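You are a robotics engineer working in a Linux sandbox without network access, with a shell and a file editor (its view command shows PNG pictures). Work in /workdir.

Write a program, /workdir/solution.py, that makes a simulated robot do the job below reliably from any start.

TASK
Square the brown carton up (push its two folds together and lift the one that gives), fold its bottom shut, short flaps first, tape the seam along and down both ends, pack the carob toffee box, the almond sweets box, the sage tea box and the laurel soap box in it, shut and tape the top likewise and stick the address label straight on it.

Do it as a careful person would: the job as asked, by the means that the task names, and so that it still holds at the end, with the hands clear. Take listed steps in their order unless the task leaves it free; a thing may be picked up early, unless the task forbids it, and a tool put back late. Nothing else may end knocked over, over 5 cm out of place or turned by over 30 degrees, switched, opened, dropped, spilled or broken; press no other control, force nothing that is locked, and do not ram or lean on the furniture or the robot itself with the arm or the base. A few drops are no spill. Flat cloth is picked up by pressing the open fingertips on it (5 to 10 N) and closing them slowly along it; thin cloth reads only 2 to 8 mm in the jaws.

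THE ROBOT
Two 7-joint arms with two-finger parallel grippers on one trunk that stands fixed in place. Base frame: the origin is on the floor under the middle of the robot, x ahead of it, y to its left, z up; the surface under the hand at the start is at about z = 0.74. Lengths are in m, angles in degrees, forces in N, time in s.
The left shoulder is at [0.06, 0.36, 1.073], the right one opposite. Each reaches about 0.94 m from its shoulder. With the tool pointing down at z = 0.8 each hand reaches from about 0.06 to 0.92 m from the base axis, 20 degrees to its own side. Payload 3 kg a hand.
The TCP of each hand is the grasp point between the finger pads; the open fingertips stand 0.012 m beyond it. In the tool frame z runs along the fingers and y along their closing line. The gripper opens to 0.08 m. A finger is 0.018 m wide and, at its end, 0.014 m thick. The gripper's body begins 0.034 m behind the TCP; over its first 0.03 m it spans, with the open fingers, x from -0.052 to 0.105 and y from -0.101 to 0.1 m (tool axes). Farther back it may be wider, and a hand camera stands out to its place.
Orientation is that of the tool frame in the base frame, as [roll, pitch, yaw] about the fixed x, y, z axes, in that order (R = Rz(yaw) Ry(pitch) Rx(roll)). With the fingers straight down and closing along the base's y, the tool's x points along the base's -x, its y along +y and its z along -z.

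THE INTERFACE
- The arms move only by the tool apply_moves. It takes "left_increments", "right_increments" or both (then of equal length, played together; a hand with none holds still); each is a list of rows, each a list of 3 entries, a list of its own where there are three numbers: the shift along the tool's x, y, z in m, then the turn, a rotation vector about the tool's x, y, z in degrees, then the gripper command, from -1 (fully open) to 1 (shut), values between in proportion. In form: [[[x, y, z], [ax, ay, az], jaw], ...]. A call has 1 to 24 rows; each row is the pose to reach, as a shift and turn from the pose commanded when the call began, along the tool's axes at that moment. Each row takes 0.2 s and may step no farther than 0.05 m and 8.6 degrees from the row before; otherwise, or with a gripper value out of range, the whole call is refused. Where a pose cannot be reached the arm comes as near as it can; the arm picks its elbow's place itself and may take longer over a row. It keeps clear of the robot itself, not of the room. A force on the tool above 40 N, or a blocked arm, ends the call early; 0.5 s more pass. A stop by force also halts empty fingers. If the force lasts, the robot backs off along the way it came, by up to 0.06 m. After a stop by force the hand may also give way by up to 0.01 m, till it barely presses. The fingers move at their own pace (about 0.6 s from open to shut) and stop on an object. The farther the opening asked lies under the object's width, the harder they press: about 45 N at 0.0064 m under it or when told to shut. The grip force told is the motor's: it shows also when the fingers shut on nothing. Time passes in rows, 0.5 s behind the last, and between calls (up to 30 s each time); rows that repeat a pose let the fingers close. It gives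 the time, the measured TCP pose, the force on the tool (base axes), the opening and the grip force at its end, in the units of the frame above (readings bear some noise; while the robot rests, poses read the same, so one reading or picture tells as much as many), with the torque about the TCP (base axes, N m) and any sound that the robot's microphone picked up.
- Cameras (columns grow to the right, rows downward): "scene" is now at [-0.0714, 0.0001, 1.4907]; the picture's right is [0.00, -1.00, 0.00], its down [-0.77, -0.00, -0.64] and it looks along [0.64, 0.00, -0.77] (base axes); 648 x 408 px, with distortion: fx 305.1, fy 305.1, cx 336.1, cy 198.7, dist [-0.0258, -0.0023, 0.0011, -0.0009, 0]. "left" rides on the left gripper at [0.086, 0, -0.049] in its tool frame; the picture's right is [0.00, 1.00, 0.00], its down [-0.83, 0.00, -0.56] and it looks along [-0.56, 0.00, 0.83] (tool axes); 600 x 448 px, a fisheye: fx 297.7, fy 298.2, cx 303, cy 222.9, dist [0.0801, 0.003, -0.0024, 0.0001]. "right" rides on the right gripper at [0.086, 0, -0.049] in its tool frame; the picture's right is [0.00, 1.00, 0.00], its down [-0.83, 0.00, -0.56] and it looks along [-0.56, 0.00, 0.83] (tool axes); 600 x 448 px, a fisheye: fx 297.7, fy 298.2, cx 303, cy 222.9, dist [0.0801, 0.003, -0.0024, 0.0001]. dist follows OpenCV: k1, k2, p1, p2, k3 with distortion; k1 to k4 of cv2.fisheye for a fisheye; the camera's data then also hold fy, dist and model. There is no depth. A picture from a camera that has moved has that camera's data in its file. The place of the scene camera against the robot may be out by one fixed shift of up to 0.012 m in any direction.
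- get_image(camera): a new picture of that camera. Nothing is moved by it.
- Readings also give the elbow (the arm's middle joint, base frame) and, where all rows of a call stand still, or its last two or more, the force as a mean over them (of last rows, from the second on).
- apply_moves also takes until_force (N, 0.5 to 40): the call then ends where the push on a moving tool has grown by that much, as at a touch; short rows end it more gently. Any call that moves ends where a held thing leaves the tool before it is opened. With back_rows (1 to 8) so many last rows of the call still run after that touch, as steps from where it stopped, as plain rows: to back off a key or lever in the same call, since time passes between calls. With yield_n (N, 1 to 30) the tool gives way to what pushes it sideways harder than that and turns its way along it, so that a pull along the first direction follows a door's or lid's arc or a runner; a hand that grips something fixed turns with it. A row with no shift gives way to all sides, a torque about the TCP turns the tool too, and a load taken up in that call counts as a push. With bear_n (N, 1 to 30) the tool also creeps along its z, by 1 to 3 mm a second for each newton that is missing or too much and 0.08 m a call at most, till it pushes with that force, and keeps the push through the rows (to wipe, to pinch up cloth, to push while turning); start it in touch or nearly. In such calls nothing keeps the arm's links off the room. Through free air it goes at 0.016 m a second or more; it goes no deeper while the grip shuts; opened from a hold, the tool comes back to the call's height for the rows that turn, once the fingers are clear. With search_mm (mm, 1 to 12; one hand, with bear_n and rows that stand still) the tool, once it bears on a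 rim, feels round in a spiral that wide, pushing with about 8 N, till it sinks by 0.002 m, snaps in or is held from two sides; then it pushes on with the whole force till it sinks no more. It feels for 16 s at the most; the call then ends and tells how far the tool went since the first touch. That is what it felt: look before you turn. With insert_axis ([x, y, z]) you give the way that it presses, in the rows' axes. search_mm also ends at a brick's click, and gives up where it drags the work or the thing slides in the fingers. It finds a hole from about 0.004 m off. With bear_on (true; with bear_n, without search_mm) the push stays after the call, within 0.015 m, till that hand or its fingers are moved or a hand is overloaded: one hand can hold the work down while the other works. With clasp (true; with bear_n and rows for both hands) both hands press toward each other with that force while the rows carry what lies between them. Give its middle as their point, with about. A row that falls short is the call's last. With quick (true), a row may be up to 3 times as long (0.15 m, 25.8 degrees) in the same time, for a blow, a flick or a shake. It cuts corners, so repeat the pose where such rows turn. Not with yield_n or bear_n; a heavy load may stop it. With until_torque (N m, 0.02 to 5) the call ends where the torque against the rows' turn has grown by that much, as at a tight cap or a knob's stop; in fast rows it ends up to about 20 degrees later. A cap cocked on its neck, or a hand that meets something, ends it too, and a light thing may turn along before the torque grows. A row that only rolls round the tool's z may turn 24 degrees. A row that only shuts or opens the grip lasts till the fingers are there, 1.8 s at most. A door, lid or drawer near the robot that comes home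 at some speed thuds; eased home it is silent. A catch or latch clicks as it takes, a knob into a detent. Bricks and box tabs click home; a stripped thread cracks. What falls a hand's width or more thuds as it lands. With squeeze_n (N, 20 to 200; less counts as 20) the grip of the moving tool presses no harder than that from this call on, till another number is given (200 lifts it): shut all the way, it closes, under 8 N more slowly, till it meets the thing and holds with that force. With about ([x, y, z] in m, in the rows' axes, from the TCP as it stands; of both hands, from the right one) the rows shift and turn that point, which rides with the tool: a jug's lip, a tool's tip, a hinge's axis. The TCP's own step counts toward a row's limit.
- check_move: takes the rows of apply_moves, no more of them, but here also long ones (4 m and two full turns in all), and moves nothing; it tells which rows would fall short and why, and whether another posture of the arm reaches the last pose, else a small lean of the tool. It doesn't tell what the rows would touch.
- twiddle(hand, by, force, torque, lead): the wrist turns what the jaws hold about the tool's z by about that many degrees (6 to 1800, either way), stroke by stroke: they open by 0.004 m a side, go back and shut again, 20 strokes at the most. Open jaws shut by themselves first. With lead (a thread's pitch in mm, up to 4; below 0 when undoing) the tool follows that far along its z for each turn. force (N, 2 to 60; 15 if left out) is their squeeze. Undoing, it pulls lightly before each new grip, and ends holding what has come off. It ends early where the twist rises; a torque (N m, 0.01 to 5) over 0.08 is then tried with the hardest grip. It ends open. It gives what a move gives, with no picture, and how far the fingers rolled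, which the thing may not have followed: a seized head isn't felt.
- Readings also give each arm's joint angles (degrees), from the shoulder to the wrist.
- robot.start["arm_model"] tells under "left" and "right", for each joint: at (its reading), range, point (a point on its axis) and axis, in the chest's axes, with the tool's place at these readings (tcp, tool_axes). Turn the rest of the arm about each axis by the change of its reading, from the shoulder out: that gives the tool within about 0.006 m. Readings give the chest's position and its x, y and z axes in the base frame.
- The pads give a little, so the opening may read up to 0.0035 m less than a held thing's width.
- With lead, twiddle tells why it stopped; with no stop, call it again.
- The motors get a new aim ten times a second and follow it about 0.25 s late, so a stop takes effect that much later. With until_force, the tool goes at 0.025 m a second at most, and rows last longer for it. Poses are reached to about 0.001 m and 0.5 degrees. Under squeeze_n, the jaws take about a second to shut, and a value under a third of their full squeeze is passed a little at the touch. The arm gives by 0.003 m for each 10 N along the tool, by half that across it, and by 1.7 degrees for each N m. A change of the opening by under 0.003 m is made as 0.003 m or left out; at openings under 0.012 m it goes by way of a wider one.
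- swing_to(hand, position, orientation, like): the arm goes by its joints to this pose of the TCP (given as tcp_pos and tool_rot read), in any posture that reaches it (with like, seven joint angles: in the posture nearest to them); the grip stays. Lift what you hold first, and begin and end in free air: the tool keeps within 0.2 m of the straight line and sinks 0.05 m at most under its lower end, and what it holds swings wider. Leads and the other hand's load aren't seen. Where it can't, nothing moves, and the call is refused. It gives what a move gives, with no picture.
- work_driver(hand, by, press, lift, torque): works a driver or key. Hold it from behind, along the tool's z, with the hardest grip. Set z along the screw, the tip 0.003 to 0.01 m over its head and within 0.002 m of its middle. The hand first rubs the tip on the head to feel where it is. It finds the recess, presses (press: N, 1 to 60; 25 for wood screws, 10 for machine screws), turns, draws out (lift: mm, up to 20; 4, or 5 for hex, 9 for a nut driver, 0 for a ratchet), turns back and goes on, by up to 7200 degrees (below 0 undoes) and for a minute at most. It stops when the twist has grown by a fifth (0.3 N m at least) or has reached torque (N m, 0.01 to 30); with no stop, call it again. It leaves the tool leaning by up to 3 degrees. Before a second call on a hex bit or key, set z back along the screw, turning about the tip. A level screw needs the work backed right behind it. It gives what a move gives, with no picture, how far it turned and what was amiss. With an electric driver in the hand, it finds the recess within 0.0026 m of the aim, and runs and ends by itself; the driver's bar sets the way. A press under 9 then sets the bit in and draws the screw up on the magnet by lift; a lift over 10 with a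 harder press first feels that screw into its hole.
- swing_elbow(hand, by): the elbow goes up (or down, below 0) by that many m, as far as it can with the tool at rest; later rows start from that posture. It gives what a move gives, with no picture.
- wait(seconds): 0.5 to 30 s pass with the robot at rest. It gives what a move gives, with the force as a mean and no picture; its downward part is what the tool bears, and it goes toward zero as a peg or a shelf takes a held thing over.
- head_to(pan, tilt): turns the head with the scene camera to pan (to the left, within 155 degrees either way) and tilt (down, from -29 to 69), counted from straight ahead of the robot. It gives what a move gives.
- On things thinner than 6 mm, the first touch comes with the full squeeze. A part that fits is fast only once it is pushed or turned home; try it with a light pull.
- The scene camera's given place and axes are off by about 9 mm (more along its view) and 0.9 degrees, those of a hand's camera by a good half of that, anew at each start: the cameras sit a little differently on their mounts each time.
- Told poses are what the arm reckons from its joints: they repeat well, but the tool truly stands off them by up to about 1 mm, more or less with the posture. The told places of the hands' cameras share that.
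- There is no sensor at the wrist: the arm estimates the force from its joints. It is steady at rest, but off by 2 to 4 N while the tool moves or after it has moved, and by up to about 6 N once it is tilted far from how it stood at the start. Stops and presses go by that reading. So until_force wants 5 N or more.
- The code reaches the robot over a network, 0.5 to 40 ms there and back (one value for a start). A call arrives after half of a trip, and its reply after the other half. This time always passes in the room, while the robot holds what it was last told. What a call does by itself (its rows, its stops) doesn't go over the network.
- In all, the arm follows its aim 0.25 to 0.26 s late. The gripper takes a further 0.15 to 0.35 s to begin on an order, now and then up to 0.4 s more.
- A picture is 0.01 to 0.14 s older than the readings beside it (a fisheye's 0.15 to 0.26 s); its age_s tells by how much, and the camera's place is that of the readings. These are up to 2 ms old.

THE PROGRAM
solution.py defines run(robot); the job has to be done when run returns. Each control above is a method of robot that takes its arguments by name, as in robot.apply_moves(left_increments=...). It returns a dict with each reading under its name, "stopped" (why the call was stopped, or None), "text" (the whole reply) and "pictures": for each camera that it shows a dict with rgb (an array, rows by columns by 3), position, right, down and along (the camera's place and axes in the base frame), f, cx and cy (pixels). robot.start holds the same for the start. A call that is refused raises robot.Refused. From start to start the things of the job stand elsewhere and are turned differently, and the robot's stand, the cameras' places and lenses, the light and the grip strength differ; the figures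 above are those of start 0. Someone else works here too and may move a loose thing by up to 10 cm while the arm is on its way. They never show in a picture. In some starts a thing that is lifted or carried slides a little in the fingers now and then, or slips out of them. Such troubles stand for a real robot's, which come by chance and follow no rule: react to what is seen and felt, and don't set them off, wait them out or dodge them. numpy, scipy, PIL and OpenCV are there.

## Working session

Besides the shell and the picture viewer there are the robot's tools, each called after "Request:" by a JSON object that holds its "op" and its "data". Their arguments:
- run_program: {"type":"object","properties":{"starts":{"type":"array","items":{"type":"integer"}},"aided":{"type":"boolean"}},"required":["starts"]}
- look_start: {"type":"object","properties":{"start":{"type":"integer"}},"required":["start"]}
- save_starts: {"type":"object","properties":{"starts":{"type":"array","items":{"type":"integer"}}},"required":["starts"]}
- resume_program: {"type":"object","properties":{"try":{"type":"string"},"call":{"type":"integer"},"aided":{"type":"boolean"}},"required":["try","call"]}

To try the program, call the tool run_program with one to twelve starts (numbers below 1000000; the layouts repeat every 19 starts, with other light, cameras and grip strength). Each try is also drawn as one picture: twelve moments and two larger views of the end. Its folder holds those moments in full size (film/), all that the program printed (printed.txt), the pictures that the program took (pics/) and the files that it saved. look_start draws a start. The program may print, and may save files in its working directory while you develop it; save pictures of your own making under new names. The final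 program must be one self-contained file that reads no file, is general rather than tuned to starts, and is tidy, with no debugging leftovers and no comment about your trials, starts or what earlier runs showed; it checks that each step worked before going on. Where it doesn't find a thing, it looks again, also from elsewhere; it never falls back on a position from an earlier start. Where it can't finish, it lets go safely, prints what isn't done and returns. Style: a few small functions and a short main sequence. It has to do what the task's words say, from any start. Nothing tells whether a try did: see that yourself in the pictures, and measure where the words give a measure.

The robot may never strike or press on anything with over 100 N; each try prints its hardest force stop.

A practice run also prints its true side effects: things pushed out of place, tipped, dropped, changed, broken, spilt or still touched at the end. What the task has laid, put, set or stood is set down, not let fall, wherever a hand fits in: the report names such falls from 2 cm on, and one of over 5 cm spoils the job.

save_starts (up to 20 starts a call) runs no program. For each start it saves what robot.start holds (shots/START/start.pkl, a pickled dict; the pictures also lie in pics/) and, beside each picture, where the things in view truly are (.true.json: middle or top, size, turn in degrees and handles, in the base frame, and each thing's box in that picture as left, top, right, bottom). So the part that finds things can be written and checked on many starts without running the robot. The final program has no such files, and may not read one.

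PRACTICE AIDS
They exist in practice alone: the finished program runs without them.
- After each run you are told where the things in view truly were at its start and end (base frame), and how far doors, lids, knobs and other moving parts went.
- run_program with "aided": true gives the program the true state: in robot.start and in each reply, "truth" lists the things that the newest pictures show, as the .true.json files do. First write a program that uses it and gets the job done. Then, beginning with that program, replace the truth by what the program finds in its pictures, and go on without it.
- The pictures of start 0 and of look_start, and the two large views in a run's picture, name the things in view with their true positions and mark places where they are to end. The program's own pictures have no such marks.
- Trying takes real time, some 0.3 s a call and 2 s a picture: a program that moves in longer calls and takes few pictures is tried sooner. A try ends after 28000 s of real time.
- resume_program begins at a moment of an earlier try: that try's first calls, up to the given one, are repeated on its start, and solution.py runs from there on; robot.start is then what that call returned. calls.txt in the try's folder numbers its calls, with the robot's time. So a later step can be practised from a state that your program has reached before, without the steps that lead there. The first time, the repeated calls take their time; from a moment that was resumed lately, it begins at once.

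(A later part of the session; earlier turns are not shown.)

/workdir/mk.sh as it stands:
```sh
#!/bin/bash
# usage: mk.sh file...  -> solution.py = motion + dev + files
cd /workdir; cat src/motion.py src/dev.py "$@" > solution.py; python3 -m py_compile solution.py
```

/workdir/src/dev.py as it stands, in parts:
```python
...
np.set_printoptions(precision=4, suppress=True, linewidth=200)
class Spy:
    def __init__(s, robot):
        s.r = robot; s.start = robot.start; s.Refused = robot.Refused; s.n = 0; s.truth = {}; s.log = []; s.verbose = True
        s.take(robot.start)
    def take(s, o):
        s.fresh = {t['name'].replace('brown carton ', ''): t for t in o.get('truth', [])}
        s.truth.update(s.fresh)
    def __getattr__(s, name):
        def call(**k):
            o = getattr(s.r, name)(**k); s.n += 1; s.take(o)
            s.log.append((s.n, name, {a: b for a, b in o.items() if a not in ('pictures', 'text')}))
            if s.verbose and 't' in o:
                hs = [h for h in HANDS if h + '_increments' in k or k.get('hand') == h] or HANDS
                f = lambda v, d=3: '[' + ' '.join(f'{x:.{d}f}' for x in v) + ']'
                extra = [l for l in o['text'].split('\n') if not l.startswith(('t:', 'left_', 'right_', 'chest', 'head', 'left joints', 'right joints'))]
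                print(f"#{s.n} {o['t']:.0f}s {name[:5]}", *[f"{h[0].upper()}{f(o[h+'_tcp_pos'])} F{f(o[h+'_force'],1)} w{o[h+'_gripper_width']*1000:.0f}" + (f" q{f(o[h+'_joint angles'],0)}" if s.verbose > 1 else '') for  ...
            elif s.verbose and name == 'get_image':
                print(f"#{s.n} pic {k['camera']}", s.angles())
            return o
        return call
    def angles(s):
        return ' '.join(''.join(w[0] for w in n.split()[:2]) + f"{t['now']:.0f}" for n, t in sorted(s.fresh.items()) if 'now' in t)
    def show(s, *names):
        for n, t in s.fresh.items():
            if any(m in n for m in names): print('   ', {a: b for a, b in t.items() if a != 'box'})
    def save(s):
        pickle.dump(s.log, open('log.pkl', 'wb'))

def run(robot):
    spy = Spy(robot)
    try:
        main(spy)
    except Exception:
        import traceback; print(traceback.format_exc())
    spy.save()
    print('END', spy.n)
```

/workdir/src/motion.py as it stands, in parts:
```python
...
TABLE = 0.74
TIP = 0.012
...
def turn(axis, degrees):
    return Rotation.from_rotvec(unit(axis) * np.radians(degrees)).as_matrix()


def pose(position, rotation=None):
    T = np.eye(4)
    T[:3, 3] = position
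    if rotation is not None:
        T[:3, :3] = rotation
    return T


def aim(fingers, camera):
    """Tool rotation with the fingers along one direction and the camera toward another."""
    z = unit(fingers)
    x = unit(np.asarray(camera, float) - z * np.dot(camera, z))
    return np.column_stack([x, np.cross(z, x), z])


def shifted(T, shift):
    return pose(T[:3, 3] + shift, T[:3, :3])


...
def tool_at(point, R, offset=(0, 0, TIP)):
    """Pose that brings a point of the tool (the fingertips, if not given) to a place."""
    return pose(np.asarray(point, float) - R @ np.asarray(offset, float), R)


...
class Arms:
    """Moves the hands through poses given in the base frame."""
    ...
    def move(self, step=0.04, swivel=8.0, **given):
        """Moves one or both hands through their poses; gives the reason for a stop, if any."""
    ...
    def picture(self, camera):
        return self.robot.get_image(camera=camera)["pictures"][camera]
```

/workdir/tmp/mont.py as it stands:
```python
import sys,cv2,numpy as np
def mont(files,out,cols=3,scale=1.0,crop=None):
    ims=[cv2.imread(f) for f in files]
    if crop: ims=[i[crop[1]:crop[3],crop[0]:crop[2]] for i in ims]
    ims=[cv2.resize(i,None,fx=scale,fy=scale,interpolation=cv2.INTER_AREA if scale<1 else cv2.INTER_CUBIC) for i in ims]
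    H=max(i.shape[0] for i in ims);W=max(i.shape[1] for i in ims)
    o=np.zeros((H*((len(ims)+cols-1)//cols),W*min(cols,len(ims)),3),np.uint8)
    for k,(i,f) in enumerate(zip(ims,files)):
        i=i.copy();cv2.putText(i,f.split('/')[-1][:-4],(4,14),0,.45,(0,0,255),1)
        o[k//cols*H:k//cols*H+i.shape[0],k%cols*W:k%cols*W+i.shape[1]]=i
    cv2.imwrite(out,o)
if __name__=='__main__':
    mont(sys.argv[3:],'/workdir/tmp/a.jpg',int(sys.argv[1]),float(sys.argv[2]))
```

```bash
cd /workdir; d=$(ls -d runs/* | tail -1); echo $d; ls $d $d/pics | tr '\n' ' '; grep '^#' $d/printed.txt | cut -c1-260
```

```text
runs/003_start4
runs/003_start4: calls.txt film film.png log.pkl pics printed.txt solution.py  runs/003_start4/pics: 000_left.json 000_left.png 000_right.json 000_right.png 000_scene.json 000_scene.png 024_left.json 024_left.png 025_right.json 025_right.png 026_scene.json 026_scene.png 033_scene.json 033_scene.png 040_scene.json 040_scene.png 041_left.json 041_left.png 042_right.json 042_right.png #1 1s wait L[0.608 0.273 1.081] F[-0.1 -0.2 0.0] w80 R[0.533 -0.232 0.993] F[-0.1 0.0 -0.1] w80 bb0 bt0 bw178 fb0 ft0 lt0 lw2
#2 5s apply L[0.426 0.055 0.768] F[-2.6 1.2 -1.1] w80 bt0 bw178 fb0 ft0 lb0 lt0 lw2
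#3 7s apply L[0.426 0.055 0.768] F[-2.3 0.7 -1.2] w47 bt0 bw178 fb0 ft0 lb0 lt0 lw2
#4 12s apply L[0.520 0.330 0.769] F[-1.8 1.0 1.1] w47 bb0 bt0 bw178 fb0 ft0 lt0 lw2
#5 13s apply L[0.520 0.331 0.769] F[-1.2 1.3 0.2] w80 bb0 bt0 bw178 fb0 ft0 lt0 lw2
#6 14s apply L[0.520 0.330 0.888] F[-0.7 0.3 -1.7] w80 bb0 bt0 bw178 fb0 ft0 lt0 lw2
#7 17s apply L[0.300 0.123 0.766] F[-1.8 -1.1 1.4] w80 bt0 bw178 fb0 ft0 lb0 lt0 lw2
#8 19s apply L[0.301 0.123 0.767] F[-1.0 -1.1 1.2] w51 bt0 bw178 fb0 ft0 lb0 lt0 lw2
#9 22s apply L[0.420 0.370 0.767] F[-2.3 -0.6 -0.5] w51 bb0 bt0 bw178 fb0 ft0 lt0 lw2
#10 23s apply L[0.420 0.370 0.767] F[-2.9 -1.2 0.5] w80 bb0 bt0 bw178 fb0 ft0 lt0 lw2
#11 24s apply L[0.420 0.371 0.887] F[-0.5 -0.7 -1.8] w80 bb0 bt0 bw178 fb0 ft0 lt0 lw2
#12 26s apply L[0.419 0.170 0.763] F[-1.5 0.0 1.4] w80 bt0 bw178 fb0 ft0 lb0 lt0 lw2
#13 29s apply L[0.419 0.172 0.763] F[-2.6 -0.5 2.9] w50 bt0 bw178 fb0 ft0 lb0 lt0 lw2
#14 32s apply L[0.620 0.330 0.765] F[-1.7 -0.2 -0.6] w50 bb0 bt0 bw178 fb0 ft0 lt0 lw2
#15 33s apply L[0.620 0.330 0.764] F[-1.2 -0.4 -0.2] w80 bb0 bt0 bw178 fb0 ft0 lt0 lw2
#16 34s apply L[0.620 0.331 0.884] F[-0.7 0.6 -2.7] w80 bb0 bt0 bw178 fb0 ft0 lt0 lw2
#17 37s apply L[0.405 -0.000 0.852] F[-1.1 -0.1 1.5] w40 R[0.405 -0.400 0.852] F[-0.3 -0.5 1.0] w40 bb0 bt0 bw178 fb0 ft0 lb0 lt0 lw2
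#18 pic left bb0 bt0 bw178 fb0 ft0 lb0 lt0 lw2
#19 pic right bb0 bw178 lb0 lt0 lw2 rb-0 rt-0 rw2
#20 pic scene bb0 bw178 lb0 lt0 lw2 rb-0 rt-0 rw2
#21 38s apply L[0.405 -0.000 0.762] F[-0.9 -0.2 0.5] w40 R[0.405 -0.400 0.762] F[-0.5 -1.5 0.5] w40 bb0 bw178 lb0 lt0 lw2 rb-0 rt-0 rw2
#22 40s apply L[0.405 -0.001 0.752] F[0.6 0.5 0.3] w40 bw178 fb0 lb0 lt0 lw2 rb-0 rt-0 rw2 stops so far: 1, the hardest at 40 N stopped in row 5 (left hand): the force on the tool passed its limit at 40 N (the readings are from after the stop); the commanded p
#23 41s apply R[0.405 -0.400 0.752] F[-0.2 -1.1 1.7] w40 bb0 bw178 lb0 lt0 lw2 rb-0 rt-0 rw2 stops so far: 1, the hardest at 40 N stopped in row 5 (right hand): the force on the tool changed by as much as was asked; the commanded pose now lies on the row's lin
#24 42s apply L[0.405 0.001 0.754] F[0.0 0.4 0.3] w40 R[0.405 -0.400 0.754] F[0.6 -0.6 -0.5] w40 bb0 bw178 lb0 lt0 lw2 rb-0 rt-0 rw2 stops so far: 1, the hardest at 40 N
#25 43s apply L[0.405 -0.015 0.754] F[0.2 2.7 0.1] w40 R[0.405 -0.385 0.754] F[-0.1 -2.6 1.0] w40 bb0 bw178 lb0 lt0 lw2 rb-0 rt-0 rw2 stops so far: 1, the hardest at 40 N
#26 pic scene bb0 bw178 lb0 lt0 lw2 rb-0 rt-0 rw2
#27 44s apply L[0.405 -0.015 0.754] F[0.3 2.8 0.1] w40 R[0.405 -0.383 0.754] F[-0.4 -3.3 0.9] w40 bt0 bw178 lb0 lt0 lw2 rb-0 rt-0 rw2 stops so far: 1, the hardest at 40 N
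#28 45s apply L[0.405 -0.014 0.754] F[0.4 4.3 -0.3] w40 R[0.405 -0.382 0.754] F[-0.7 -5.5 0.7] w40 bt0 bw178 lb0 lt0 lw2 rb-0 rt-0 rw2 stops so far: 1, the hardest at 40 N
#29 46s apply L[0.405 -0.013 0.754] F[0.3 6.1 0.5] w40 R[0.405 -0.381 0.754] F[-1.0 -8.5 1.0] w40 bt0 bw178 lb0 lt0 lw2 rb-0 rt-0 rw2 stops so far: 1, the hardest at 40 N
#30 46s apply L[0.405 -0.012 0.754] F[0.2 8.6 2.2] w40 R[0.405 -0.379 0.754] F[-0.7 -12.6 1.6] w40 bt0 bw178 lb0 lt0 lw2 rb-0 rt-0 rw2 stops so far: 1, the hardest at 40 N
#31 47s apply L[0.405 -0.011 0.754] F[-0.3 11.2 2.9] w40 R[0.405 -0.379 0.754] F[-0.6 -14.8 0.9] w40 bt0 bw178 lb0 lt0 lw2 rb-0 rt-0 rw2 stops so far: 1, the hardest at 40 N
#32 48s apply L[0.405 -0.010 0.754] F[-0.7 12.9 3.7] w40 R[0.405 -0.377 0.754] F[0.1 -16.4 0.6] w40 bt0 bw178 lb0 lt0 lw2 rb-0 rt-0 rw2 stops so far: 1, the hardest at 40 N
#33 pic scene bt0 bw178 lb0 lt0 lw2 rb-0 rt-0 rw2
#34 pic left bt0 bw178 lb0 lt0 lw2 rb-0 rt-0 rw2
#35 pic right bb0 bt0 bw178 lb0 lt0 lw2 rb-0 rt-0 rw2
```

```bash
cd /workdir; python3 - <<'EOF'
s=open('src/dev.py').read()
s=s.replace("class Spy:","import builtins\nLOG = open('log.txt', 'w')\ndef print(*a, **k):\n    builtins.print(*a, **k, file=LOG); LOG.flush()\nclass Spy:")
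s=s.replace("'left joints', 'right joints'))]","'left joints', 'right joints', 'stops so far'))]\n                extra = [l[:130] for l in extra]")
s=s.replace("import traceback; print(traceback.format_exc())","import traceback; print(traceback.format_exc()); builtins.print(traceback.format_exc()[-600:])")
open('src/dev.py','w').write(s)
EOF
cat > last.sh <<'EOF'
#!/bin/bash
cd /workdir; d=$(ls -d runs/* | tail -1); echo $d; cut -c1-${W:-220} $d/log.txt | tail -${1:-60}
EOF
cat > pics.sh <<'EOF'
#!/bin/bash
# pics.sh cols scale [pattern] [run]
cd /workdir; d=${4:-$(ls -d runs/* | tail -1)}; python3 tmp/mont.py $1 $2 $(ls $d/pics/*.png | grep -v /000_ | grep -E "${3:-.}")
EOF
chmod +x *.sh
cat > exp/e2.py <<'EOF'
def main(r):
    a=Arms(r); a.opening.update(left=.04,right=.04)
    c=np.array([.405,-.119,TABLE])
    A=c+Y*.1; B=c-Y*.1+Z*.003
    RL=aim(-Z,Y); RR=aim(-Z,-Y)
    def right(th,press=0):
        t=np.radians(th)
        C=B+(.1525-press)*np.array([0,-np.cos(t),np.sin(t)])
        return tool_at(C-Z*.007-Y*.009,RR)
    def left(tilt):
        return tool_at(A+Z*.002-Y*.002,turn(X,-tilt)@RL,(-.009,0,TIP))
    a.aimed['right']=shifted(a.aimed['right'],Y*.002); a.aimed['left']=shifted(a.aimed['left'],-Y*.002)
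    for th in (4,7,12,20,30,45,60,75,90):
        a.move(left=left(min(22,th/3)),right=right(th,.002),step=.01)
    a.picture('scene')
    for th in (80,70,60,50,40,30):
        a.move(right=right(th,.00),step=.01)
    a.picture('scene')
EOF
./mk.sh exp/e2.py
```

```text
(no output)
```

Request:
{"op": "resume_program", "data": {"try": "runs/003_start4", "call": 29, "aided": true}}

```text
start 4: the program ran to its end; ended at 64 s after 18 calls; force stops 3, the hardest at 47 N; side effects: pp carton left is still touched; picture: runs/004_start4/film.png
truly, at the start (base frame, m): brown carton middle [0.405, -0.125, 0.742], turned -90.0 degrees; carob toffee box middle [0.296, 0.278, 0.756], turned 166.0 degrees; brown carton inside top [0.365, -0.125, 0.818], turned -90.0 degrees; almond sweets box middle [0.301, 0.123, 0.758], turned -172.0 degrees; sage tea box middle [0.426, 0.055, 0.76], turned -107.0 degrees; laurel soap box middle [0.419, 0.171, 0.755], turned 22.0 degrees; address label middle [0.535, 0.13, 0.815], turned -90.0 degrees; brown carton back top flap middle [0.489, -0.275, 0.751], turned to 0.0 degrees (shut 90.0, open 0.0); brown carton front top flap middle [0.489, -0.125, 0.742], turned to 0.0 degrees (shut 90.0, open 0.0); brown carton back wall middle [0.405, -0.275, 0.751], turned to 178.0 degrees (shut 90.0, open 0.0); brown carton left top flap middle [0.485, -0.1, 0.748], turned to 0.0 degrees (shut 90.0, open 0.0); brown carton left wall middle [0.405, -0.1, 0.748], turned to 2.0 degrees (shut 90.0, open 0.0); leaflet middle [0.809, -0.2, 0.873], turned -90.0 degrees; brown carton back bottom flap middle [0.321, -0.275, 0.751], turned to 0.0 degrees (shut 90.0, open 0.0); label feeder middle [0.561, 0.13, 0.777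], turned -90.0 degrees; brown carton front bottom flap middle [0.321, -0.125, 0.742], turned to 0.0 degrees (shut 90.0, open 0.0)
truly, at the end (base frame, m): brown carton middle [0.406, -0.12, 0.743], turned -90.0 degrees; carob toffee box middle [0.296, 0.278, 0.756], turned 166.0 degrees; brown carton inside top [0.366, -0.121, 0.82], turned -90.0 degrees; almond sweets box middle [0.42, 0.371, 0.758], turned -180.0 degrees; sage tea box middle [0.52, 0.331, 0.76], turned 0.0 degrees; laurel soap box middle [0.62, 0.33, 0.755], turned 0.0 degrees; address label middle [0.535, 0.13, 0.815], turned -90.0 degrees; brown carton left wall middle [0.406, -0.094, 0.755], turned to 6.3 degrees (shut 90.0, open 0.0); brown carton right wall middle [0.406, -0.295, 0.749], turned to 6.3 degrees (shut 90.0, open 0.0); brown carton back wall middle [0.406, -0.269, 0.762], turned to 173.7 degrees (shut 90.0, open 0.0); brown carton left top flap middle [0.486, -0.094, 0.755], turned to -0.0 degrees (shut 90.0, open 0.0); brown carton left bottom flap middle [0.326, -0.094, 0.755], turned to 0.0 degrees (shut 90.0, open 0.0); brown carton right bottom flap middle [0.326, -0.295, 0.749], turned to -0.1 degrees (shut 90.0, open 0.0); brown carton right top flap middle [0.486, -0.295, 0.749], turned to -0.1 degrees (shut 90.0, open 0.0); brown carton back bottom flap middle [0.322, -0.269, 0.762], turned to 0.0 degrees (shut 90.0, open 0.0); brown carton back top flap middle [0.49, -0.269, 0.762], turned to 0.0 degrees (shut 90.0, open 0.0)
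truly, parts that move: brown carton back top flap turns from 90 (shut) to 0 (open) degrees: 0 at the start, 0 to 0 on the way, 0 at the end; brown carton front top flap turns from 90 (shut) to 0 (open) degrees: 0 at the start, 0 to 0 on the way, 0 at the end; brown carton back wall turns from 90 (shut) to 0 (open) degrees: 178 at the start, 173.7 to 178 on the way, 173.7 at the end; brown carton left top flap turns from 90 (shut) to 0 (open) degrees: 0 at the start, 0 to 0 on the way, -0 at the end; brown carton left wall turns from 90 (shut) to 0 (open) degrees: 2 at the start, 2 to 6.3 on the way, 6.3 at the end; brown carton back bottom flap turns from 90 (shut) to 0 (open) degrees: 0 at the start, 0 to 0 on the way, 0 at the end; brown carton front bottom flap turns from 90 (shut) to 0 (open) degrees: 0 at the start, 0 to 0 on the way, 0 at the end; brown carton left bottom flap turns from 90 (shut) to 0 (open) degrees: 0 at the start, 0 to 0 on the way, 0 at the end
```

```bash
cd /workdir; ./last.sh; ./pics.sh 2 1
```

```text
runs/004_start4
#1 46s wait L[0.405 -0.013 0.754] F[0.4 6.3 0.3] w40 R[0.405 -0.381 0.754] F[-1.0 -8.6 1.2] w40 bb0 bt0 bw178 fb0 ft0 lb0 lt0 lw2
#2 47s apply L[0.405 -0.011 0.754] F[-0.7 3.1 -0.9] w40 R[0.404 -0.379 0.758] F[0.1 -5.7 -0.9] w40 bb0 bt0 bw178 fb0 ft0 lb0 lt0 lw2
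#3 48s apply L[0.405 -0.010 0.753] F[-0.3 4.7 -1.1] w40 R[0.405 -0.378 0.766] F[-1.5 -5.1 -0.7] w40 bb0 bt0 bw178 fb0 ft0 lb0 lt0 lw2
#4 49s apply L[0.406 -0.009 0.753] F[-1.1 6.4 -0.9] w40 R[0.405 -0.376 0.779] F[0.3 -6.4 0.0] w40 bb0 bt0 bw178 fb0 ft0 lb0 lt0 lw2
#5 50s apply L[0.405 -0.007 0.753] F[-1.0 12.0 0.9] w40 R[0.405 -0.372 0.799] F[-0.7 -13.1 2.8] w40 bb0 bt0 bw178 fb0 ft0 lb0 lt0 lw2
#6 51s apply L[0.406 -0.004 0.753] F[-1.6 21.0 7.5] w40 R[0.405 -0.365 0.824] F[0.6 -23.0 5.2] w40 bb0 bt0 bw178 fb0 ft0 lb0 lt0 lw2
#7 52s apply L[0.406 0.001 0.754] F[0.4 6.3 -2.0] w40 R[0.406 -0.357 0.842] F[0.8 -5.9 1.8] w40 bb0 bt0 bw178 fb0 ft0 lb0 lt0 lw2 stopped in row 4 (right hand): the force on the tool passed its limit at 47 N (the reading
#8 53s apply L[0.406 0.004 0.754] F[0.5 1.7 -0.9] w40 R[0.406 -0.345 0.856] F[-1.2 0.5 1.0] w40 bb0 bt0 bw174 fb0 ft0 lb0 lt-0 lw6 stopped in row 4 (left hand): the force on the tool passed its limit at 40 N (the reading
#9 56s apply L[0.406 -0.007 0.755] F[-0.2 6.1 14.6] w40 R[0.405 -0.267 0.894] F[-0.2 -1.0 -0.2] w40 bb0 bt0 bw174 fb0 ft0 lb0 lt-0 lw6
#10 57s apply L[0.406 -0.007 0.755] F[0.9 5.8 12.6] w40 R[0.405 -0.228 0.899] F[-1.0 -1.8 0.6] w40 bb0 bt0 bw174 fb0 ft0 lb0 lt-0 lw6
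#11 pic scene bb0 bt0 bw174 fb0 ft0 lb0 lt-0 lw6 rb-0
#12 58s apply R[0.405 -0.254 0.898] F[0.0 0.2 3.1] w40 bb0 bt0 bw174 fb0 ft0 lb0 lt-0 lw6 rb-0
#13 59s apply R[0.405 -0.280 0.891] F[-0.3 0.7 0.6] w40 bb0 bt0 bw174 fb0 ft0 lb0 lt-0 lw6 rb-0
#14 60s apply R[0.405 -0.305 0.880] F[0.1 0.2 1.4] w40 bb0 bt0 bw174 fb0 ft0 lb0 lt-0 lw6 rb-0
#15 62s apply R[0.405 -0.327 0.865] F[-1.5 -1.9 1.4] w40 bb0 bt0 bw174 fb0 ft0 lb0 lt-0 lw6 rb-0
#16 63s apply R[0.405 -0.346 0.846] F[-0.5 -0.8 0.0] w40 bb0 bt0 bw174 fb0 ft0 lb0 lt-0 lw6 rb-0
#17 64s apply R[0.405 -0.360 0.824] F[-0.5 -0.9 -0.3] w40 bb0 bt0 bw174 fb0 ft0 lb0 lt-0 lw6 rb-0
#18 pic scene bb0 bt0 bw174 fb0 ft0 lb0 lt-0 lw6 rb-0
END 18
```

View /workdir/tmp/a.jpg

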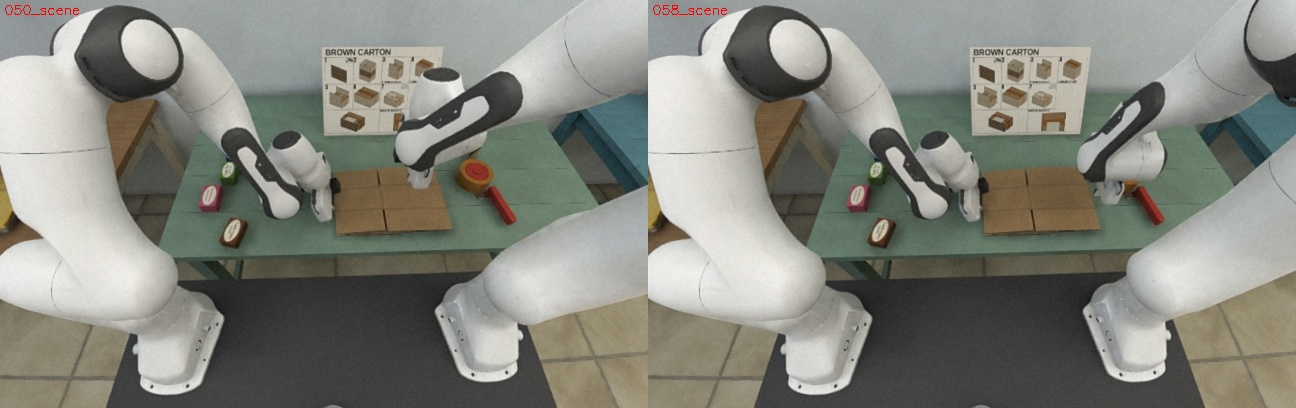

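```bash
cd /workdir; sed -i "s/{t\['now'\]:.0f}/{t['now']:.1f}/" src/dev.py; python3 - <<'EOF'
import pickle
for n,name,o in pickle.load(open('runs/004_start4/log.pkl','rb'))[:11]:
    T={t['name']:t for t in o['truth']}
    c=T['brown carton']; w=T['brown carton left wall']; b=T['brown carton back wall']
    print(n,c['centre'],c['tilt'],w['now'],w['pivot'],b['pivot'],o.get('left_torque'),o.get('right_torque'), o['stopped'])
EOF
cat > exp/e2.py <<'EOF'
def main(r):
    a=Arms(r); a.opening.update(left=.04,right=.04)
    a.aimed['right']=shifted(a.aimed['right'],Y*.001); a.aimed['left']=shifted(a.aimed['left'],-Y*.001)
    a.move(right=shifted(a.aimed['right'],Z*.012),step=.004)
    for k in range(12):
        a.move(right=shifted(a.aimed['right'],Y*.002),step=.002)
        if a.reading['stopped']: break
    r.show('wall')
    a.picture('left');a.picture('right')
EOF
./mk.sh exp/e2.py
```

```text
1 [0.405, -0.122, 0.742] 0 2.0 [0.405, -0.172, 0.749] [0.405, -0.372, 0.749] [0.16, -0.08, -0.13] [0.2, -0.46, 0.1] None
2 [0.405, -0.12, 0.743] 1 2.0 [0.405, -0.17, 0.751] [0.404, -0.37, 0.752] [0.05, -0.13, -0.1] [0.29, -0.19, -0.12] None
3 [0.405, -0.119, 0.745] 2 2.0 [0.405, -0.169, 0.754] [0.404, -0.369, 0.76] [-0.04, -0.16, -0.15] [-0.16, -0.28, 0.14] None
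4 [0.405, -0.119, 0.749] 4 2.0 [0.405, -0.168, 0.759] [0.404, -0.367, 0.773] [0.06, -0.17, -0.19] [-0.31, -0.05, -0.09] None
5 [0.405, -0.116, 0.755] 7 2.0 [0.405, -0.165, 0.768] [0.404, -0.363, 0.793] [0.16, -0.24, -0.24] [-0.13, -0.37, 0.09] None
6 [0.405, -0.112, 0.763] 11 2.0 [0.405, -0.16, 0.78] [0.404, -0.356, 0.818] [0.24, -0.36, -0.27] [-0.21, 0.21, -0.09] None
7 [0.406, -0.107, 0.768] 14 2.2 [0.405, -0.153, 0.787] [0.405, -0.347, 0.835] [-0.25, -0.05, -0.07] [0.05, 0.1, 0.12] stopped in row 4 (right hand): the force on the tool passed its limit at 47 N (the readings are from after the stop); the commanded pose is now the measured one
8 [0.405, -0.109, 0.742] 0 5.9 [0.406, -0.158, 0.759] [0.407, -0.358, 0.759] [-0.23, -0.03, 0.09] [-0.23, -0.15, 0.08] stopped in row 4 (left hand): the force on the tool passed its limit at 40 N (the readings are from after the stop); the commanded pose is now the measured one
9 [0.406, -0.12, 0.743] 1 6.3 [0.406, -0.169, 0.761] [0.407, -0.369, 0.759] [-0.15, 0.21, -0.06] [-0.13, -0.08, 0.06] None
10 [0.406, -0.12, 0.743] 1 6.3 [0.406, -0.169, 0.761] [0.406, -0.369, 0.759] [-0.16, 0.17, -0.03] [-0.06, -0.11, 0.17] None
11 [0.406, -0.12, 0.743] 1 6.3 [0.406, -0.169, 0.761] [0.406, -0.369, 0.759] None None None
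```

Request:
{"op": "resume_program", "data": {"try": "runs/003_start4", "call": 29, "aided": true}}

```text
start 4: the program ran to its end; ended at 59 s after 16 calls; force stops 0; side effects: pp carton is still touched; pp carton right is still touched; pp carton back is still touched; pp carton left is still touched; picture: runs/005_start4/film.png
truly, at the start (base frame, m): brown carton middle [0.405, -0.125, 0.742], turned -90.0 degrees; carob toffee box middle [0.296, 0.278, 0.756], turned 166.0 degrees; brown carton inside top [0.365, -0.125, 0.818], turned -90.0 degrees; almond sweets box middle [0.301, 0.123, 0.758], turned -172.0 degrees; sage tea box middle [0.426, 0.055, 0.76], turned -107.0 degrees; laurel soap box middle [0.419, 0.171, 0.755], turned 22.0 degrees; address label middle [0.535, 0.13, 0.815], turned -90.0 degrees; brown carton back top flap middle [0.489, -0.275, 0.751], turned to 0.0 degrees (shut 90.0, open 0.0); brown carton front top flap middle [0.489, -0.125, 0.742], turned to 0.0 degrees (shut 90.0, open 0.0); brown carton back wall middle [0.405, -0.275, 0.751], turned to 178.0 degrees (shut 90.0, open 0.0); brown carton left top flap middle [0.485, -0.1, 0.748], turned to 0.0 degrees (shut 90.0, open 0.0); brown carton left wall middle [0.405, -0.1, 0.748], turned to 2.0 degrees (shut 90.0, open 0.0); leaflet middle [0.809, -0.2, 0.873], turned -90.0 degrees; brown carton back bottom flap middle [0.321, -0.275, 0.751], turned to 0.0 degrees (shut 90.0, open 0.0); label feeder middle [0.561, 0.13, 0.777], turned -90.0 degrees; brown carton front bottom flap middle [0.321, -0.125, 0.742], turned to 0.0 degrees (shut 90.0, open 0.0)
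truly, at the end (base frame, m): brown carton middle [0.406, -0.109, 0.742], turned -90.0 degrees; carob toffee box middle [0.296, 0.278, 0.756], turned 166.0 degrees; brown carton inside top [0.367, -0.109, 0.819], turned -90.0 degrees; almond sweets box middle [0.42, 0.371, 0.758], turned -180.0 degrees; sage tea box middle [0.52, 0.331, 0.76], turned 0.0 degrees; laurel soap box middle [0.62, 0.33, 0.755], turned 0.0 degrees; brown carton left wall middle [0.407, -0.084, 0.753], turned to 5.6 degrees (shut 90.0, open 0.0); brown carton right wall middle [0.406, -0.284, 0.749], turned to 5.5 degrees (shut 90.0, open 0.0); brown carton back wall middle [0.406, -0.259, 0.76], turned to 174.5 degrees (shut 90.0, open 0.0); brown carton left bottom flap middle [0.327, -0.084, 0.753], turned to 0.0 degrees (shut 90.0, open 0.0); brown carton left top flap middle [0.487, -0.084, 0.753], turned to 0.0 degrees (shut 90.0, open 0.0); brown carton right top flap middle [0.486, -0.285, 0.749], turned to -0.0 degrees (shut 90.0, open 0.0); brown carton right bottom flap middle [0.326, -0.284, 0.749], turned to -0.0 degrees (shut 90.0, open 0.0); brown carton back top flap middle [0.49, -0.259, 0.76], turned to 0.0 degrees (shut 90.0, open 0.0); brown carton front bottom flap middle [0.323, -0.109, 0.742], turned to 0.0 degrees (shut 90.0, open 0.0); brown carton back bottom flap middle [0.322, -0.258, 0.76], turned to 0.0 degrees (shut 90.0, open 0.0)
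truly, parts that move: brown carton back top flap turns from 90 (shut) to 0 (open) degrees: 0 at the start, 0 to 0 on the way, 0 at the end; brown carton front top flap turns from 90 (shut) to 0 (open) degrees: 0 at the start, 0 to 0 on the way, 0 at the end; brown carton back wall turns from 90 (shut) to 0 (open) degrees: 178 at the start, 174.2 to 178 on the way, 174.5 at the end; brown carton left top flap turns from 90 (shut) to 0 (open) degrees: 0 at the start, 0 to 0 on the way, 0 at the end; brown carton left wall turns from 90 (shut) to 0 (open) degrees: 2 at the start, 2 to 5.8 on the way, 5.6 at the end; brown carton back bottom flap turns from 90 (shut) to 0 (open) degrees: 0 at the start, 0 to 0 on the way, 0 at the end; brown carton front bottom flap turns from 90 (shut) to 0 (open) degrees: 0 at the start, 0 to 0 on the way, 0 at the end; brown carton right wall turns from 90 (shut) to 0 (open) degrees: 2 at the start, 2 to 5.8 on the way, 5.5 at the end
```

```bash
cd /workdir; ./last.sh; ./pics.sh 2 1.2
```

```text
runs/005_start4
#1 46s wait L[0.405 -0.013 0.754] F[0.4 6.3 0.3] w40 R[0.405 -0.381 0.754] F[-1.0 -8.6 1.2] w40 bb0.0 bt0.0 bw178.0 lb0.0 lt0.0 lw2.0 rb-0.0 rt-0.0 rw2.0
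#2 48s apply R[0.405 -0.380 0.765] F[-0.4 -6.7 -0.2] w40 bt0.0 bw178.0 fb0.0 lb0.0 lt0.0 lw2.0 rb-0.0 rt-0.0 rw2.0
#3 49s apply R[0.405 -0.380 0.766] F[-0.3 -8.3 -0.5] w40 bt0.0 bw178.0 fb0.0 lb0.0 lt0.0 lw2.0 rb-0.0 rt-0.0 rw2.0
#4 50s apply R[0.406 -0.378 0.766] F[-0.4 -10.9 -0.4] w40 bt0.0 bw178.0 fb0.0 lb0.0 lt0.0 lw2.0 rb-0.0 rt-0.0 rw2.0
#5 51s apply R[0.405 -0.377 0.765] F[0.1 -14.5 -0.3] w40 bt0.0 bw178.0 fb0.0 lb0.0 lt0.0 lw2.0 rb-0.0 rt-0.0 rw2.0
#6 52s apply R[0.405 -0.376 0.766] F[0.3 -18.5 1.2] w40 bb0.0 bt0.0 bw177.8 fb0.0 lb0.0 lt0.0 lw2.2 rb-0.0 rt-0.0 rw2.2
#7 52s apply R[0.405 -0.375 0.765] F[0.3 -20.4 1.4] w40 bb0.0 bt0.0 bw174.7 fb0.0 lb0.0 lt0.0 lw5.3 rb-0.0 rt-0.0 rw5.3
#8 53s apply R[0.406 -0.374 0.766] F[-1.0 -25.1 2.3] w40 bb0.0 bt0.0 bw174.4 fb0.0 lb0.0 lt0.0 lw5.6 rb-0.0 rt-0.0 rw5.6
#9 54s apply R[0.405 -0.373 0.766] F[-0.6 -26.5 2.0] w40 bb0.0 bt0.0 bw174.3 fb0.0 lb0.0 lt0.0 lw5.7 rb-0.0 rt-0.0 rw5.7
#10 55s apply R[0.405 -0.371 0.766] F[-0.1 -29.7 2.9] w40 bb0.0 bt0.0 bw174.4 fb0.0 lb0.0 lt0.0 lw5.6 rb-0.0 rt-0.0 rw5.6
#11 56s apply R[0.405 -0.371 0.767] F[-0.7 -32.6 3.2] w40 bb0.0 bt0.0 bw174.3 fb0.0 lb0.0 lt0.0 lw5.8 rb-0.0 rt-0.0 rw5.8
#12 57s apply R[0.405 -0.369 0.767] F[-0.4 -35.3 3.7] w40 bb0.0 bt0.0 bw174.2 fb0.0 lb0.0 lt0.0 lw5.8 rb-0.0 rt-0.0 rw5.8
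#13 58s apply R[0.405 -0.368 0.766] F[-0.6 -37.8 3.1] w40 bb0.0 bt0.0 bw174.4 fb0.0 lb0.0 lt0.0 lw5.6 rb-0.0 rt-0.0 rw5.6
#14 59s apply R[0.405 -0.367 0.766] F[0.3 -41.6 3.6] w40 bb0.0 bt0.0 bw174.5 fb0.0 lb0.0 lt0.0 lw5.6 rb-0.0 rt-0.0 rw5.5
    {'name': 'brown carton left wall', 'centre': [0.407, -0.084, 0.753], 'moves': 'turns', 'axis': [-1.0, 0.0, 0.0], 'pivot': [0.406, -0.159, 0.758], 'now': 5.6, 'shut_open': [90.0, 0.0]}
    {'name': 'brown carton right wall', 'centre': [0.406, -0.285, 0.749], 'moves': 'turns', 'axis': [-1.0, 0.0, 0.0], 'pivot': [0.406, -0.21, 0.744], 'now': 5.5, 'shut_open': [90.0, 0.0]}
    {'name': 'brown carton back wall', 'centre': [0.406, -0.259, 0.76], 'moves': 'turns', 'axis': [-1.0, 0.0, 0.0], 'pivot': [0.405, -0.359, 0.758], 'now': 174.5, 'shut_open': [90.0, 0.0]}
#15 pic left bb0.0 bt0.0 bw174.5 fb0.0 lb0.0 lt0.0 lw5.6 rb-0.0 rt-0.0 rw5.5
#16 pic right bb0.0 bt0.0 bw174.5 fb0.0 lb0.0 lt0.0 lw5.6 rb-0.0 rt-0.0 rw5.5
END 16
```

View /workdir/tmp/a.jpg

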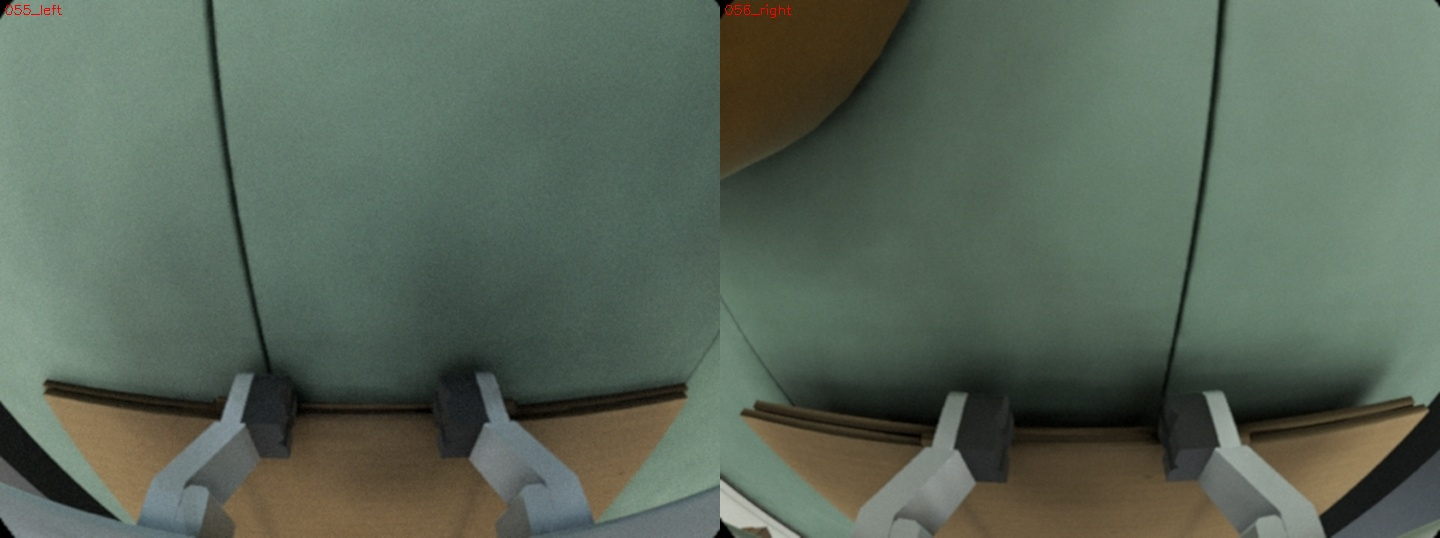

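```bash
cd /workdir; sed -n '28,33p' runs/005_start4/calls.txt
cat > exp/e2.py <<'EOF'
def main(r):
    a=Arms(r); a.opening.update(left=.04,right=.04)
    RL=aim(-Z,Y); RR=aim(-Z,-Y)
    A=np.array([.405,-.0155-.009-.002,TABLE])
    a.aimed['left']=pose([.405,-.015,.754],RL); a.aimed['right']=pose([.405,-.3765,.754],RR)
    B=A-Y*.2+Z*.004
    def right(th,press=0):
        t=np.radians(th)
        C=B+.15*np.array([0,-np.cos(t),np.sin(t)])
        return tool_at(C-Z*.009-Y*(.011+.002*np.sin(t)-press),RR)
    def left(tilt):
        return tool_at(A+Z*.002+Y*.020,turn(X,-tilt)@RL,(.009,0,TIP))
    a.move(left=left(0),right=right(2.5,.017),step=.004)
    for th,p in ((7,.018),(11,.012),(16,.007),(24,.003),(35,.001),(50,0),(65,0),(80,0),(90,0)):
        a.move(left=left(np.clip((th-30)/2,0,22)),right=right(th,p),step=.01)
    a.picture('scene')
    r.show('wall')
    for th in (80,70,60,50):
        a.move(right=right(th,.00),step=.01)
    a.picture('scene')
EOF
./mk.sh exp/e2.py
```

```text
28 44.8 s apply_moves
29 45.5 s apply_moves
30 46.5 s wait
31 47.8 s apply_moves
32 48.8 s apply_moves
33 49.7 s apply_moves
```

Request:
{"op": "resume_program", "data": {"try": "runs/003_start4", "call": 29, "aided": true}}

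```text
start 4: the program ran to its end; ended at 62 s after 17 calls; force stops 0; side effects: none; picture: runs/006_start4/film.png
truly, at the start (base frame, m): brown carton middle [0.405, -0.125, 0.742], turned -90.0 degrees; carob toffee box middle [0.296, 0.278, 0.756], turned 166.0 degrees; brown carton inside top [0.365, -0.125, 0.818], turned -90.0 degrees; almond sweets box middle [0.301, 0.123, 0.758], turned -172.0 degrees; sage tea box middle [0.426, 0.055, 0.76], turned -107.0 degrees; laurel soap box middle [0.419, 0.171, 0.755], turned 22.0 degrees; address label middle [0.535, 0.13, 0.815], turned -90.0 degrees; brown carton back top flap middle [0.489, -0.275, 0.751], turned to 0.0 degrees (shut 90.0, open 0.0); brown carton front top flap middle [0.489, -0.125, 0.742], turned to 0.0 degrees (shut 90.0, open 0.0); brown carton back wall middle [0.405, -0.275, 0.751], turned to 178.0 degrees (shut 90.0, open 0.0); brown carton left top flap middle [0.485, -0.1, 0.748], turned to 0.0 degrees (shut 90.0, open 0.0); brown carton left wall middle [0.405, -0.1, 0.748], turned to 2.0 degrees (shut 90.0, open 0.0); leaflet middle [0.809, -0.2, 0.873], turned -90.0 degrees; brown carton back bottom flap middle [0.321, -0.275, 0.751], turned to 0.0 degrees (shut 90.0, open 0.0); label feeder middle [0.561, 0.13, 0.777], turned -90.0 degrees; brown carton front bottom flap middle [0.321, -0.125, 0.742], turned to 0.0 degrees (shut 90.0, open 0.0)
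truly, at the end (base frame, m): brown carton middle [0.405, -0.125, 0.742], turned -90.0 degrees; carob toffee box middle [0.296, 0.278, 0.756], turned 166.0 degrees; brown carton inside top [0.366, -0.125, 0.818], turned -90.0 degrees; almond sweets box middle [0.42, 0.371, 0.758], turned -180.0 degrees; sage tea box middle [0.52, 0.331, 0.76], turned 0.0 degrees; laurel soap box middle [0.62, 0.33, 0.755], turned 0.0 degrees; address label middle [0.535, 0.13, 0.815], turned -90.0 degrees; brown carton left wall middle [0.405, -0.1, 0.748], turned to 2.0 degrees (shut 90.0, open 0.0); brown carton left bottom flap middle [0.325, -0.1, 0.748], turned to 0.1 degrees (shut 90.0, open 0.0); brown carton left top flap middle [0.485, -0.1, 0.748], turned to 0.1 degrees (shut 90.0, open 0.0); brown carton right wall middle [0.405, -0.3, 0.744], turned to 2.0 degrees (shut 90.0, open 0.0); brown carton back wall middle [0.405, -0.275, 0.751], turned to 178.0 degrees (shut 90.0, open 0.0); brown carton front bottom flap middle [0.322, -0.125, 0.742], turned to 0.0 degrees (shut 90.0, open 0.0); brown carton front top flap middle [0.489, -0.125, 0.742], turned to -0.0 degrees (shut 90.0, open 0.0); brown carton right bottom flap middle [0.325, -0.3, 0.744], turned to -0.1 degrees (shut 90.0, open 0.0); brown carton right top flap middle [0.485, -0.3, 0.744], turned to -0.1 degrees (shut 90.0, open 0.0)
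truly, parts that move: brown carton back top flap turns from 90 (shut) to 0 (open) degrees: 0 at the start, 0 to 0.1 on the way, 0.1 at the end; brown carton front top flap turns from 90 (shut) to 0 (open) degrees: 0 at the start, 0 to 0 on the way, -0 at the end; brown carton back wall turns from 90 (shut) to 0 (open) degrees: 178 at the start, 177.8 to 178 on the way, 178 at the end; brown carton left top flap turns from 90 (shut) to 0 (open) degrees: 0 at the start, 0 to 0.1 on the way, 0.1 at the end; brown carton left wall turns from 90 (shut) to 0 (open) degrees: 2 at the start, 2 to 2.2 on the way, 2 at the end; brown carton back bottom flap turns from 90 (shut) to 0 (open) degrees: 0 at the start, 0 to 0.1 on the way, 0.1 at the end; brown carton front bottom flap turns from 90 (shut) to 0 (open) degrees: 0 at the start, 0 to 0 on the way, 0 at the end; brown carton right wall turns from 90 (shut) to 0 (open) degrees: 2 at the start, 2 to 2.2 on the way, 2 at the end
```

```bash
cd /workdir; ./last.sh; ./pics.sh 2 1
```

```text
runs/006_start4
#1 46s wait L[0.405 -0.013 0.754] F[0.4 6.3 0.3] w40 R[0.405 -0.381 0.754] F[-1.0 -8.6 1.2] w40 bb0.0 bt0.0 bw178.0 lb0.0 lt0.0 lw2.0 rb-0.0 rt-0.0 rw2.0
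#2 47s apply L[0.406 -0.011 0.754] F[0.1 13.2 2.6] w40 R[0.405 -0.378 0.754] F[0.2 -19.9 3.4] w40 bb0.0 bt0.0 bw178.0 lb0.0 lt0.0 lw2.0 rb-0.0 rt-0.0 rw2.0
#3 48s apply L[0.406 -0.009 0.754] F[0.3 15.8 3.9] w40 R[0.405 -0.376 0.765] F[-1.3 -17.7 0.5] w40 bt0.0 bw178.0 fb0.0 lb0.0 lt0.0 lw2.0 rb-0.0 rt-0.0 rw2.0
#4 49s apply L[0.406 -0.011 0.754] F[0.4 11.1 1.9] w40 R[0.405 -0.378 0.775] F[-0.8 -10.7 0.2] w40 bw177.8 fb0.0 ft0.0 lb0.0 lt0.0 lw2.2 rb-0.0 rt-0.0 rw2.2
#5 50s apply L[0.405 -0.015 0.754] F[0.6 1.8 -0.2] w40 R[0.405 -0.377 0.789] F[-0.7 -1.9 1.4] w40 bb0.1 bt0.1 bw178.0 fb0.0 lb0.1 lt0.1 lw2.0 rb-0.1 rt-0.1 rw2.0
#6 51s apply L[0.405 -0.015 0.754] F[0.4 1.8 -0.3] w40 R[0.405 -0.375 0.808] F[0.3 -1.4 1.5] w40 bb0.1 bw178.0 fb0.0 ft-0.0 lb0.1 lt0.1 lw2.0 rb-0.1 rt-0.1 rw2.0
#7 52s apply L[0.405 -0.015 0.754] F[0.6 2.2 -0.5] w40 R[0.405 -0.364 0.833] F[1.9 -2.1 1.1] w40 bb0.1 bw178.0 fb0.0 ft-0.0 lb0.1 lt0.1 lw2.0 rb-0.1 rt-0.1 rw2.0
#8 54s apply L[0.406 -0.013 0.756] F[0.4 1.4 -1.0] w40 R[0.406 -0.338 0.862] F[-0.8 -0.4 0.2] w40 bt0.1 bw178.0 fb0.0 ft-0.0 lb0.1 lt0.1 lw2.0 rb-0.1 rt-0.1 rw2.0
#9 55s apply L[0.405 -0.012 0.757] F[1.0 2.7 -0.3] w40 R[0.405 -0.305 0.883] F[-0.5 -0.2 -0.1] w40 bb0.1 bt0.1 bw178.0 fb0.0 ft-0.0 lb0.1 lt0.1 lw2.0 rb-0.1 rw2.0
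#10 56s apply L[0.405 -0.010 0.756] F[-0.8 0.4 -0.8] w40 R[0.405 -0.268 0.894] F[-0.7 -0.9 -0.3] w40 bb0.1 bt0.1 bw178.0 fb0.0 ft-0.0 lb0.1 lt0.1 lw2.0 rb-0.1 rw2.0
#11 57s apply L[0.405 -0.010 0.756] F[-0.7 0.3 -0.5] w40 R[0.405 -0.242 0.897] F[-0.8 -1.6 0.5] w40 bb0.1 bt0.1 bw178.0 fb0.0 ft-0.0 lb0.1 lt0.1 lw2.0 rb-0.1 rw2.0
#12 pic scene bb0.1 bt0.1 bw178.0 fb0.0 ft-0.0 lb0.1 lt0.1 lw2.0 rb-0.1 rw2.0
    {'name': 'brown carton left wall', 'centre': [0.405, -0.1, 0.748], 'moves': 'turns', 'axis': [-1.0, 0.0, 0.0], 'pivot': [0.405, -0.175, 0.749], 'now': 2.0, 'shut_open': [90.0, 0.0]}
    {'name': 'brown carton back wall', 'centre': [0.405, -0.275, 0.751], 'moves': 'turns', 'axis': [-1.0, 0.0, 0.0], 'pivot': [0.405, -0.375, 0.749], 'now': 178.0, 'shut_open': [90.0, 0.0]}
    {'name': 'brown carton right wall', 'centre': [0.405, -0.3, 0.744], 'moves': 'turns', 'axis': [-1.0, 0.0, 0.0], 'pivot': [0.405, -0.225, 0.743], 'now': 2.0, 'shut_open': [90.0, 0.0]}
#13 58s apply R[0.405 -0.268 0.895] F[-0.7 -1.4 2.5] w40 bb0.1 bt0.1 bw178.0 fb0.0 ft-0.0 lb0.1 lt0.1 lw2.0 rb-0.1 rw2.0
#14 60s apply R[0.405 -0.293 0.887] F[-0.7 1.4 0.9] w40 bb0.1 bt0.1 bw178.0 fb0.0 ft-0.0 lb0.1 lt0.1 lw2.0 rb-0.1 rw2.0
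#15 61s apply R[0.405 -0.316 0.877] F[-0.7 -0.5 1.4] w40 bt0.1 bw178.0 fb0.0 ft-0.0 lb0.1 lt0.1 lw2.0 rb-0.1 rt-0.1 rw2.0
#16 62s apply R[0.405 -0.338 0.862] F[-1.1 -0.7 1.9] w40 bb0.1 bw178.0 fb0.0 ft-0.0 lb0.1 lt0.1 lw2.0 rb-0.1 rt-0.1 rw2.0
#17 pic scene bb0.1 bw178.0 fb0.0 ft-0.0 lb0.1 lt0.1 lw2.0 rb-0.1 rt-0.1 rw2.0
END 17
```

View /workdir/tmp/a.jpg

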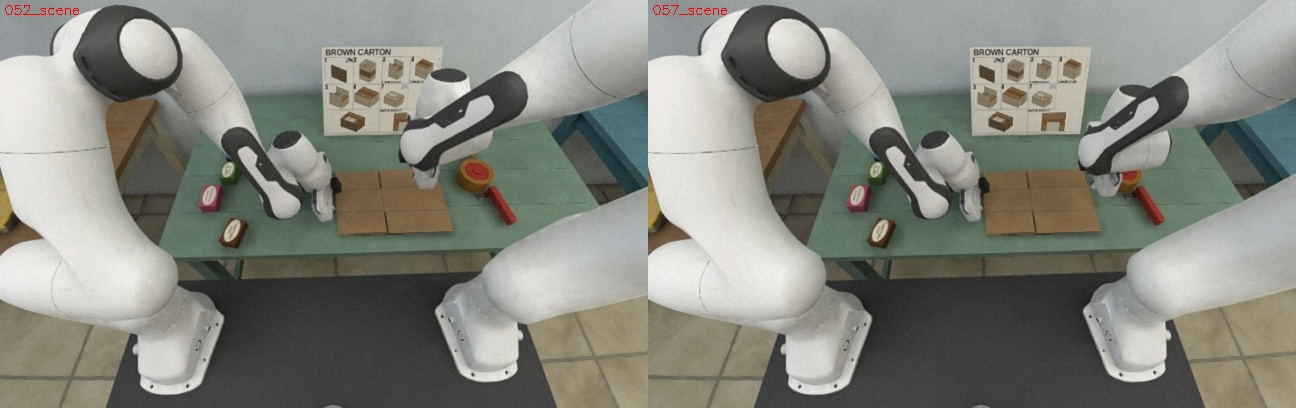

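```bash
cd /workdir; cat > exp/e2.py <<'EOF'
def main(r):
    a=Arms(r); a.opening.update(left=.04,right=.04)
    RL=aim(-Z,Y); RR=aim(-Z,-Y)
    A=np.array([.405,-.0155-.009-.002,TABLE])
    a.aimed['left']=pose([.405,-.015,.754],RL); a.aimed['right']=pose([.405,-.3765,.754],RR)
    B=A-Y*.2+Z*.004
    def right(th,press=0):
        t=np.radians(th)
        C=B+.15*np.array([0,-np.cos(t),np.sin(t)])
        return tool_at(C-Z*.009-Y*(.011+.002*np.sin(t)-press),RR)
    def left(tilt):
        return tool_at(A+Z*.002+Y*.020,turn(X,-tilt)@RL,(.009,0,TIP))
    a.move(left=left(0),right=right(2.5,.017),step=.004)
    for th,p in ((5,.024),(7,.026),(11,.022),(16,.015),(24,.009),(35,.006),(50,.005),(65,.004),(80,.004),(90,.004)):
        a.move(left=left(np.clip((th-30)/2,0,22)),right=right(th,p),step=.01)
    a.picture('scene')
    r.show('wall')
    for th in (80,70,60,50):
        a.move(right=right(th,.00),step=.01)
    a.picture('scene')
EOF
./mk.sh exp/e2.py
```

```text
(no output)
```

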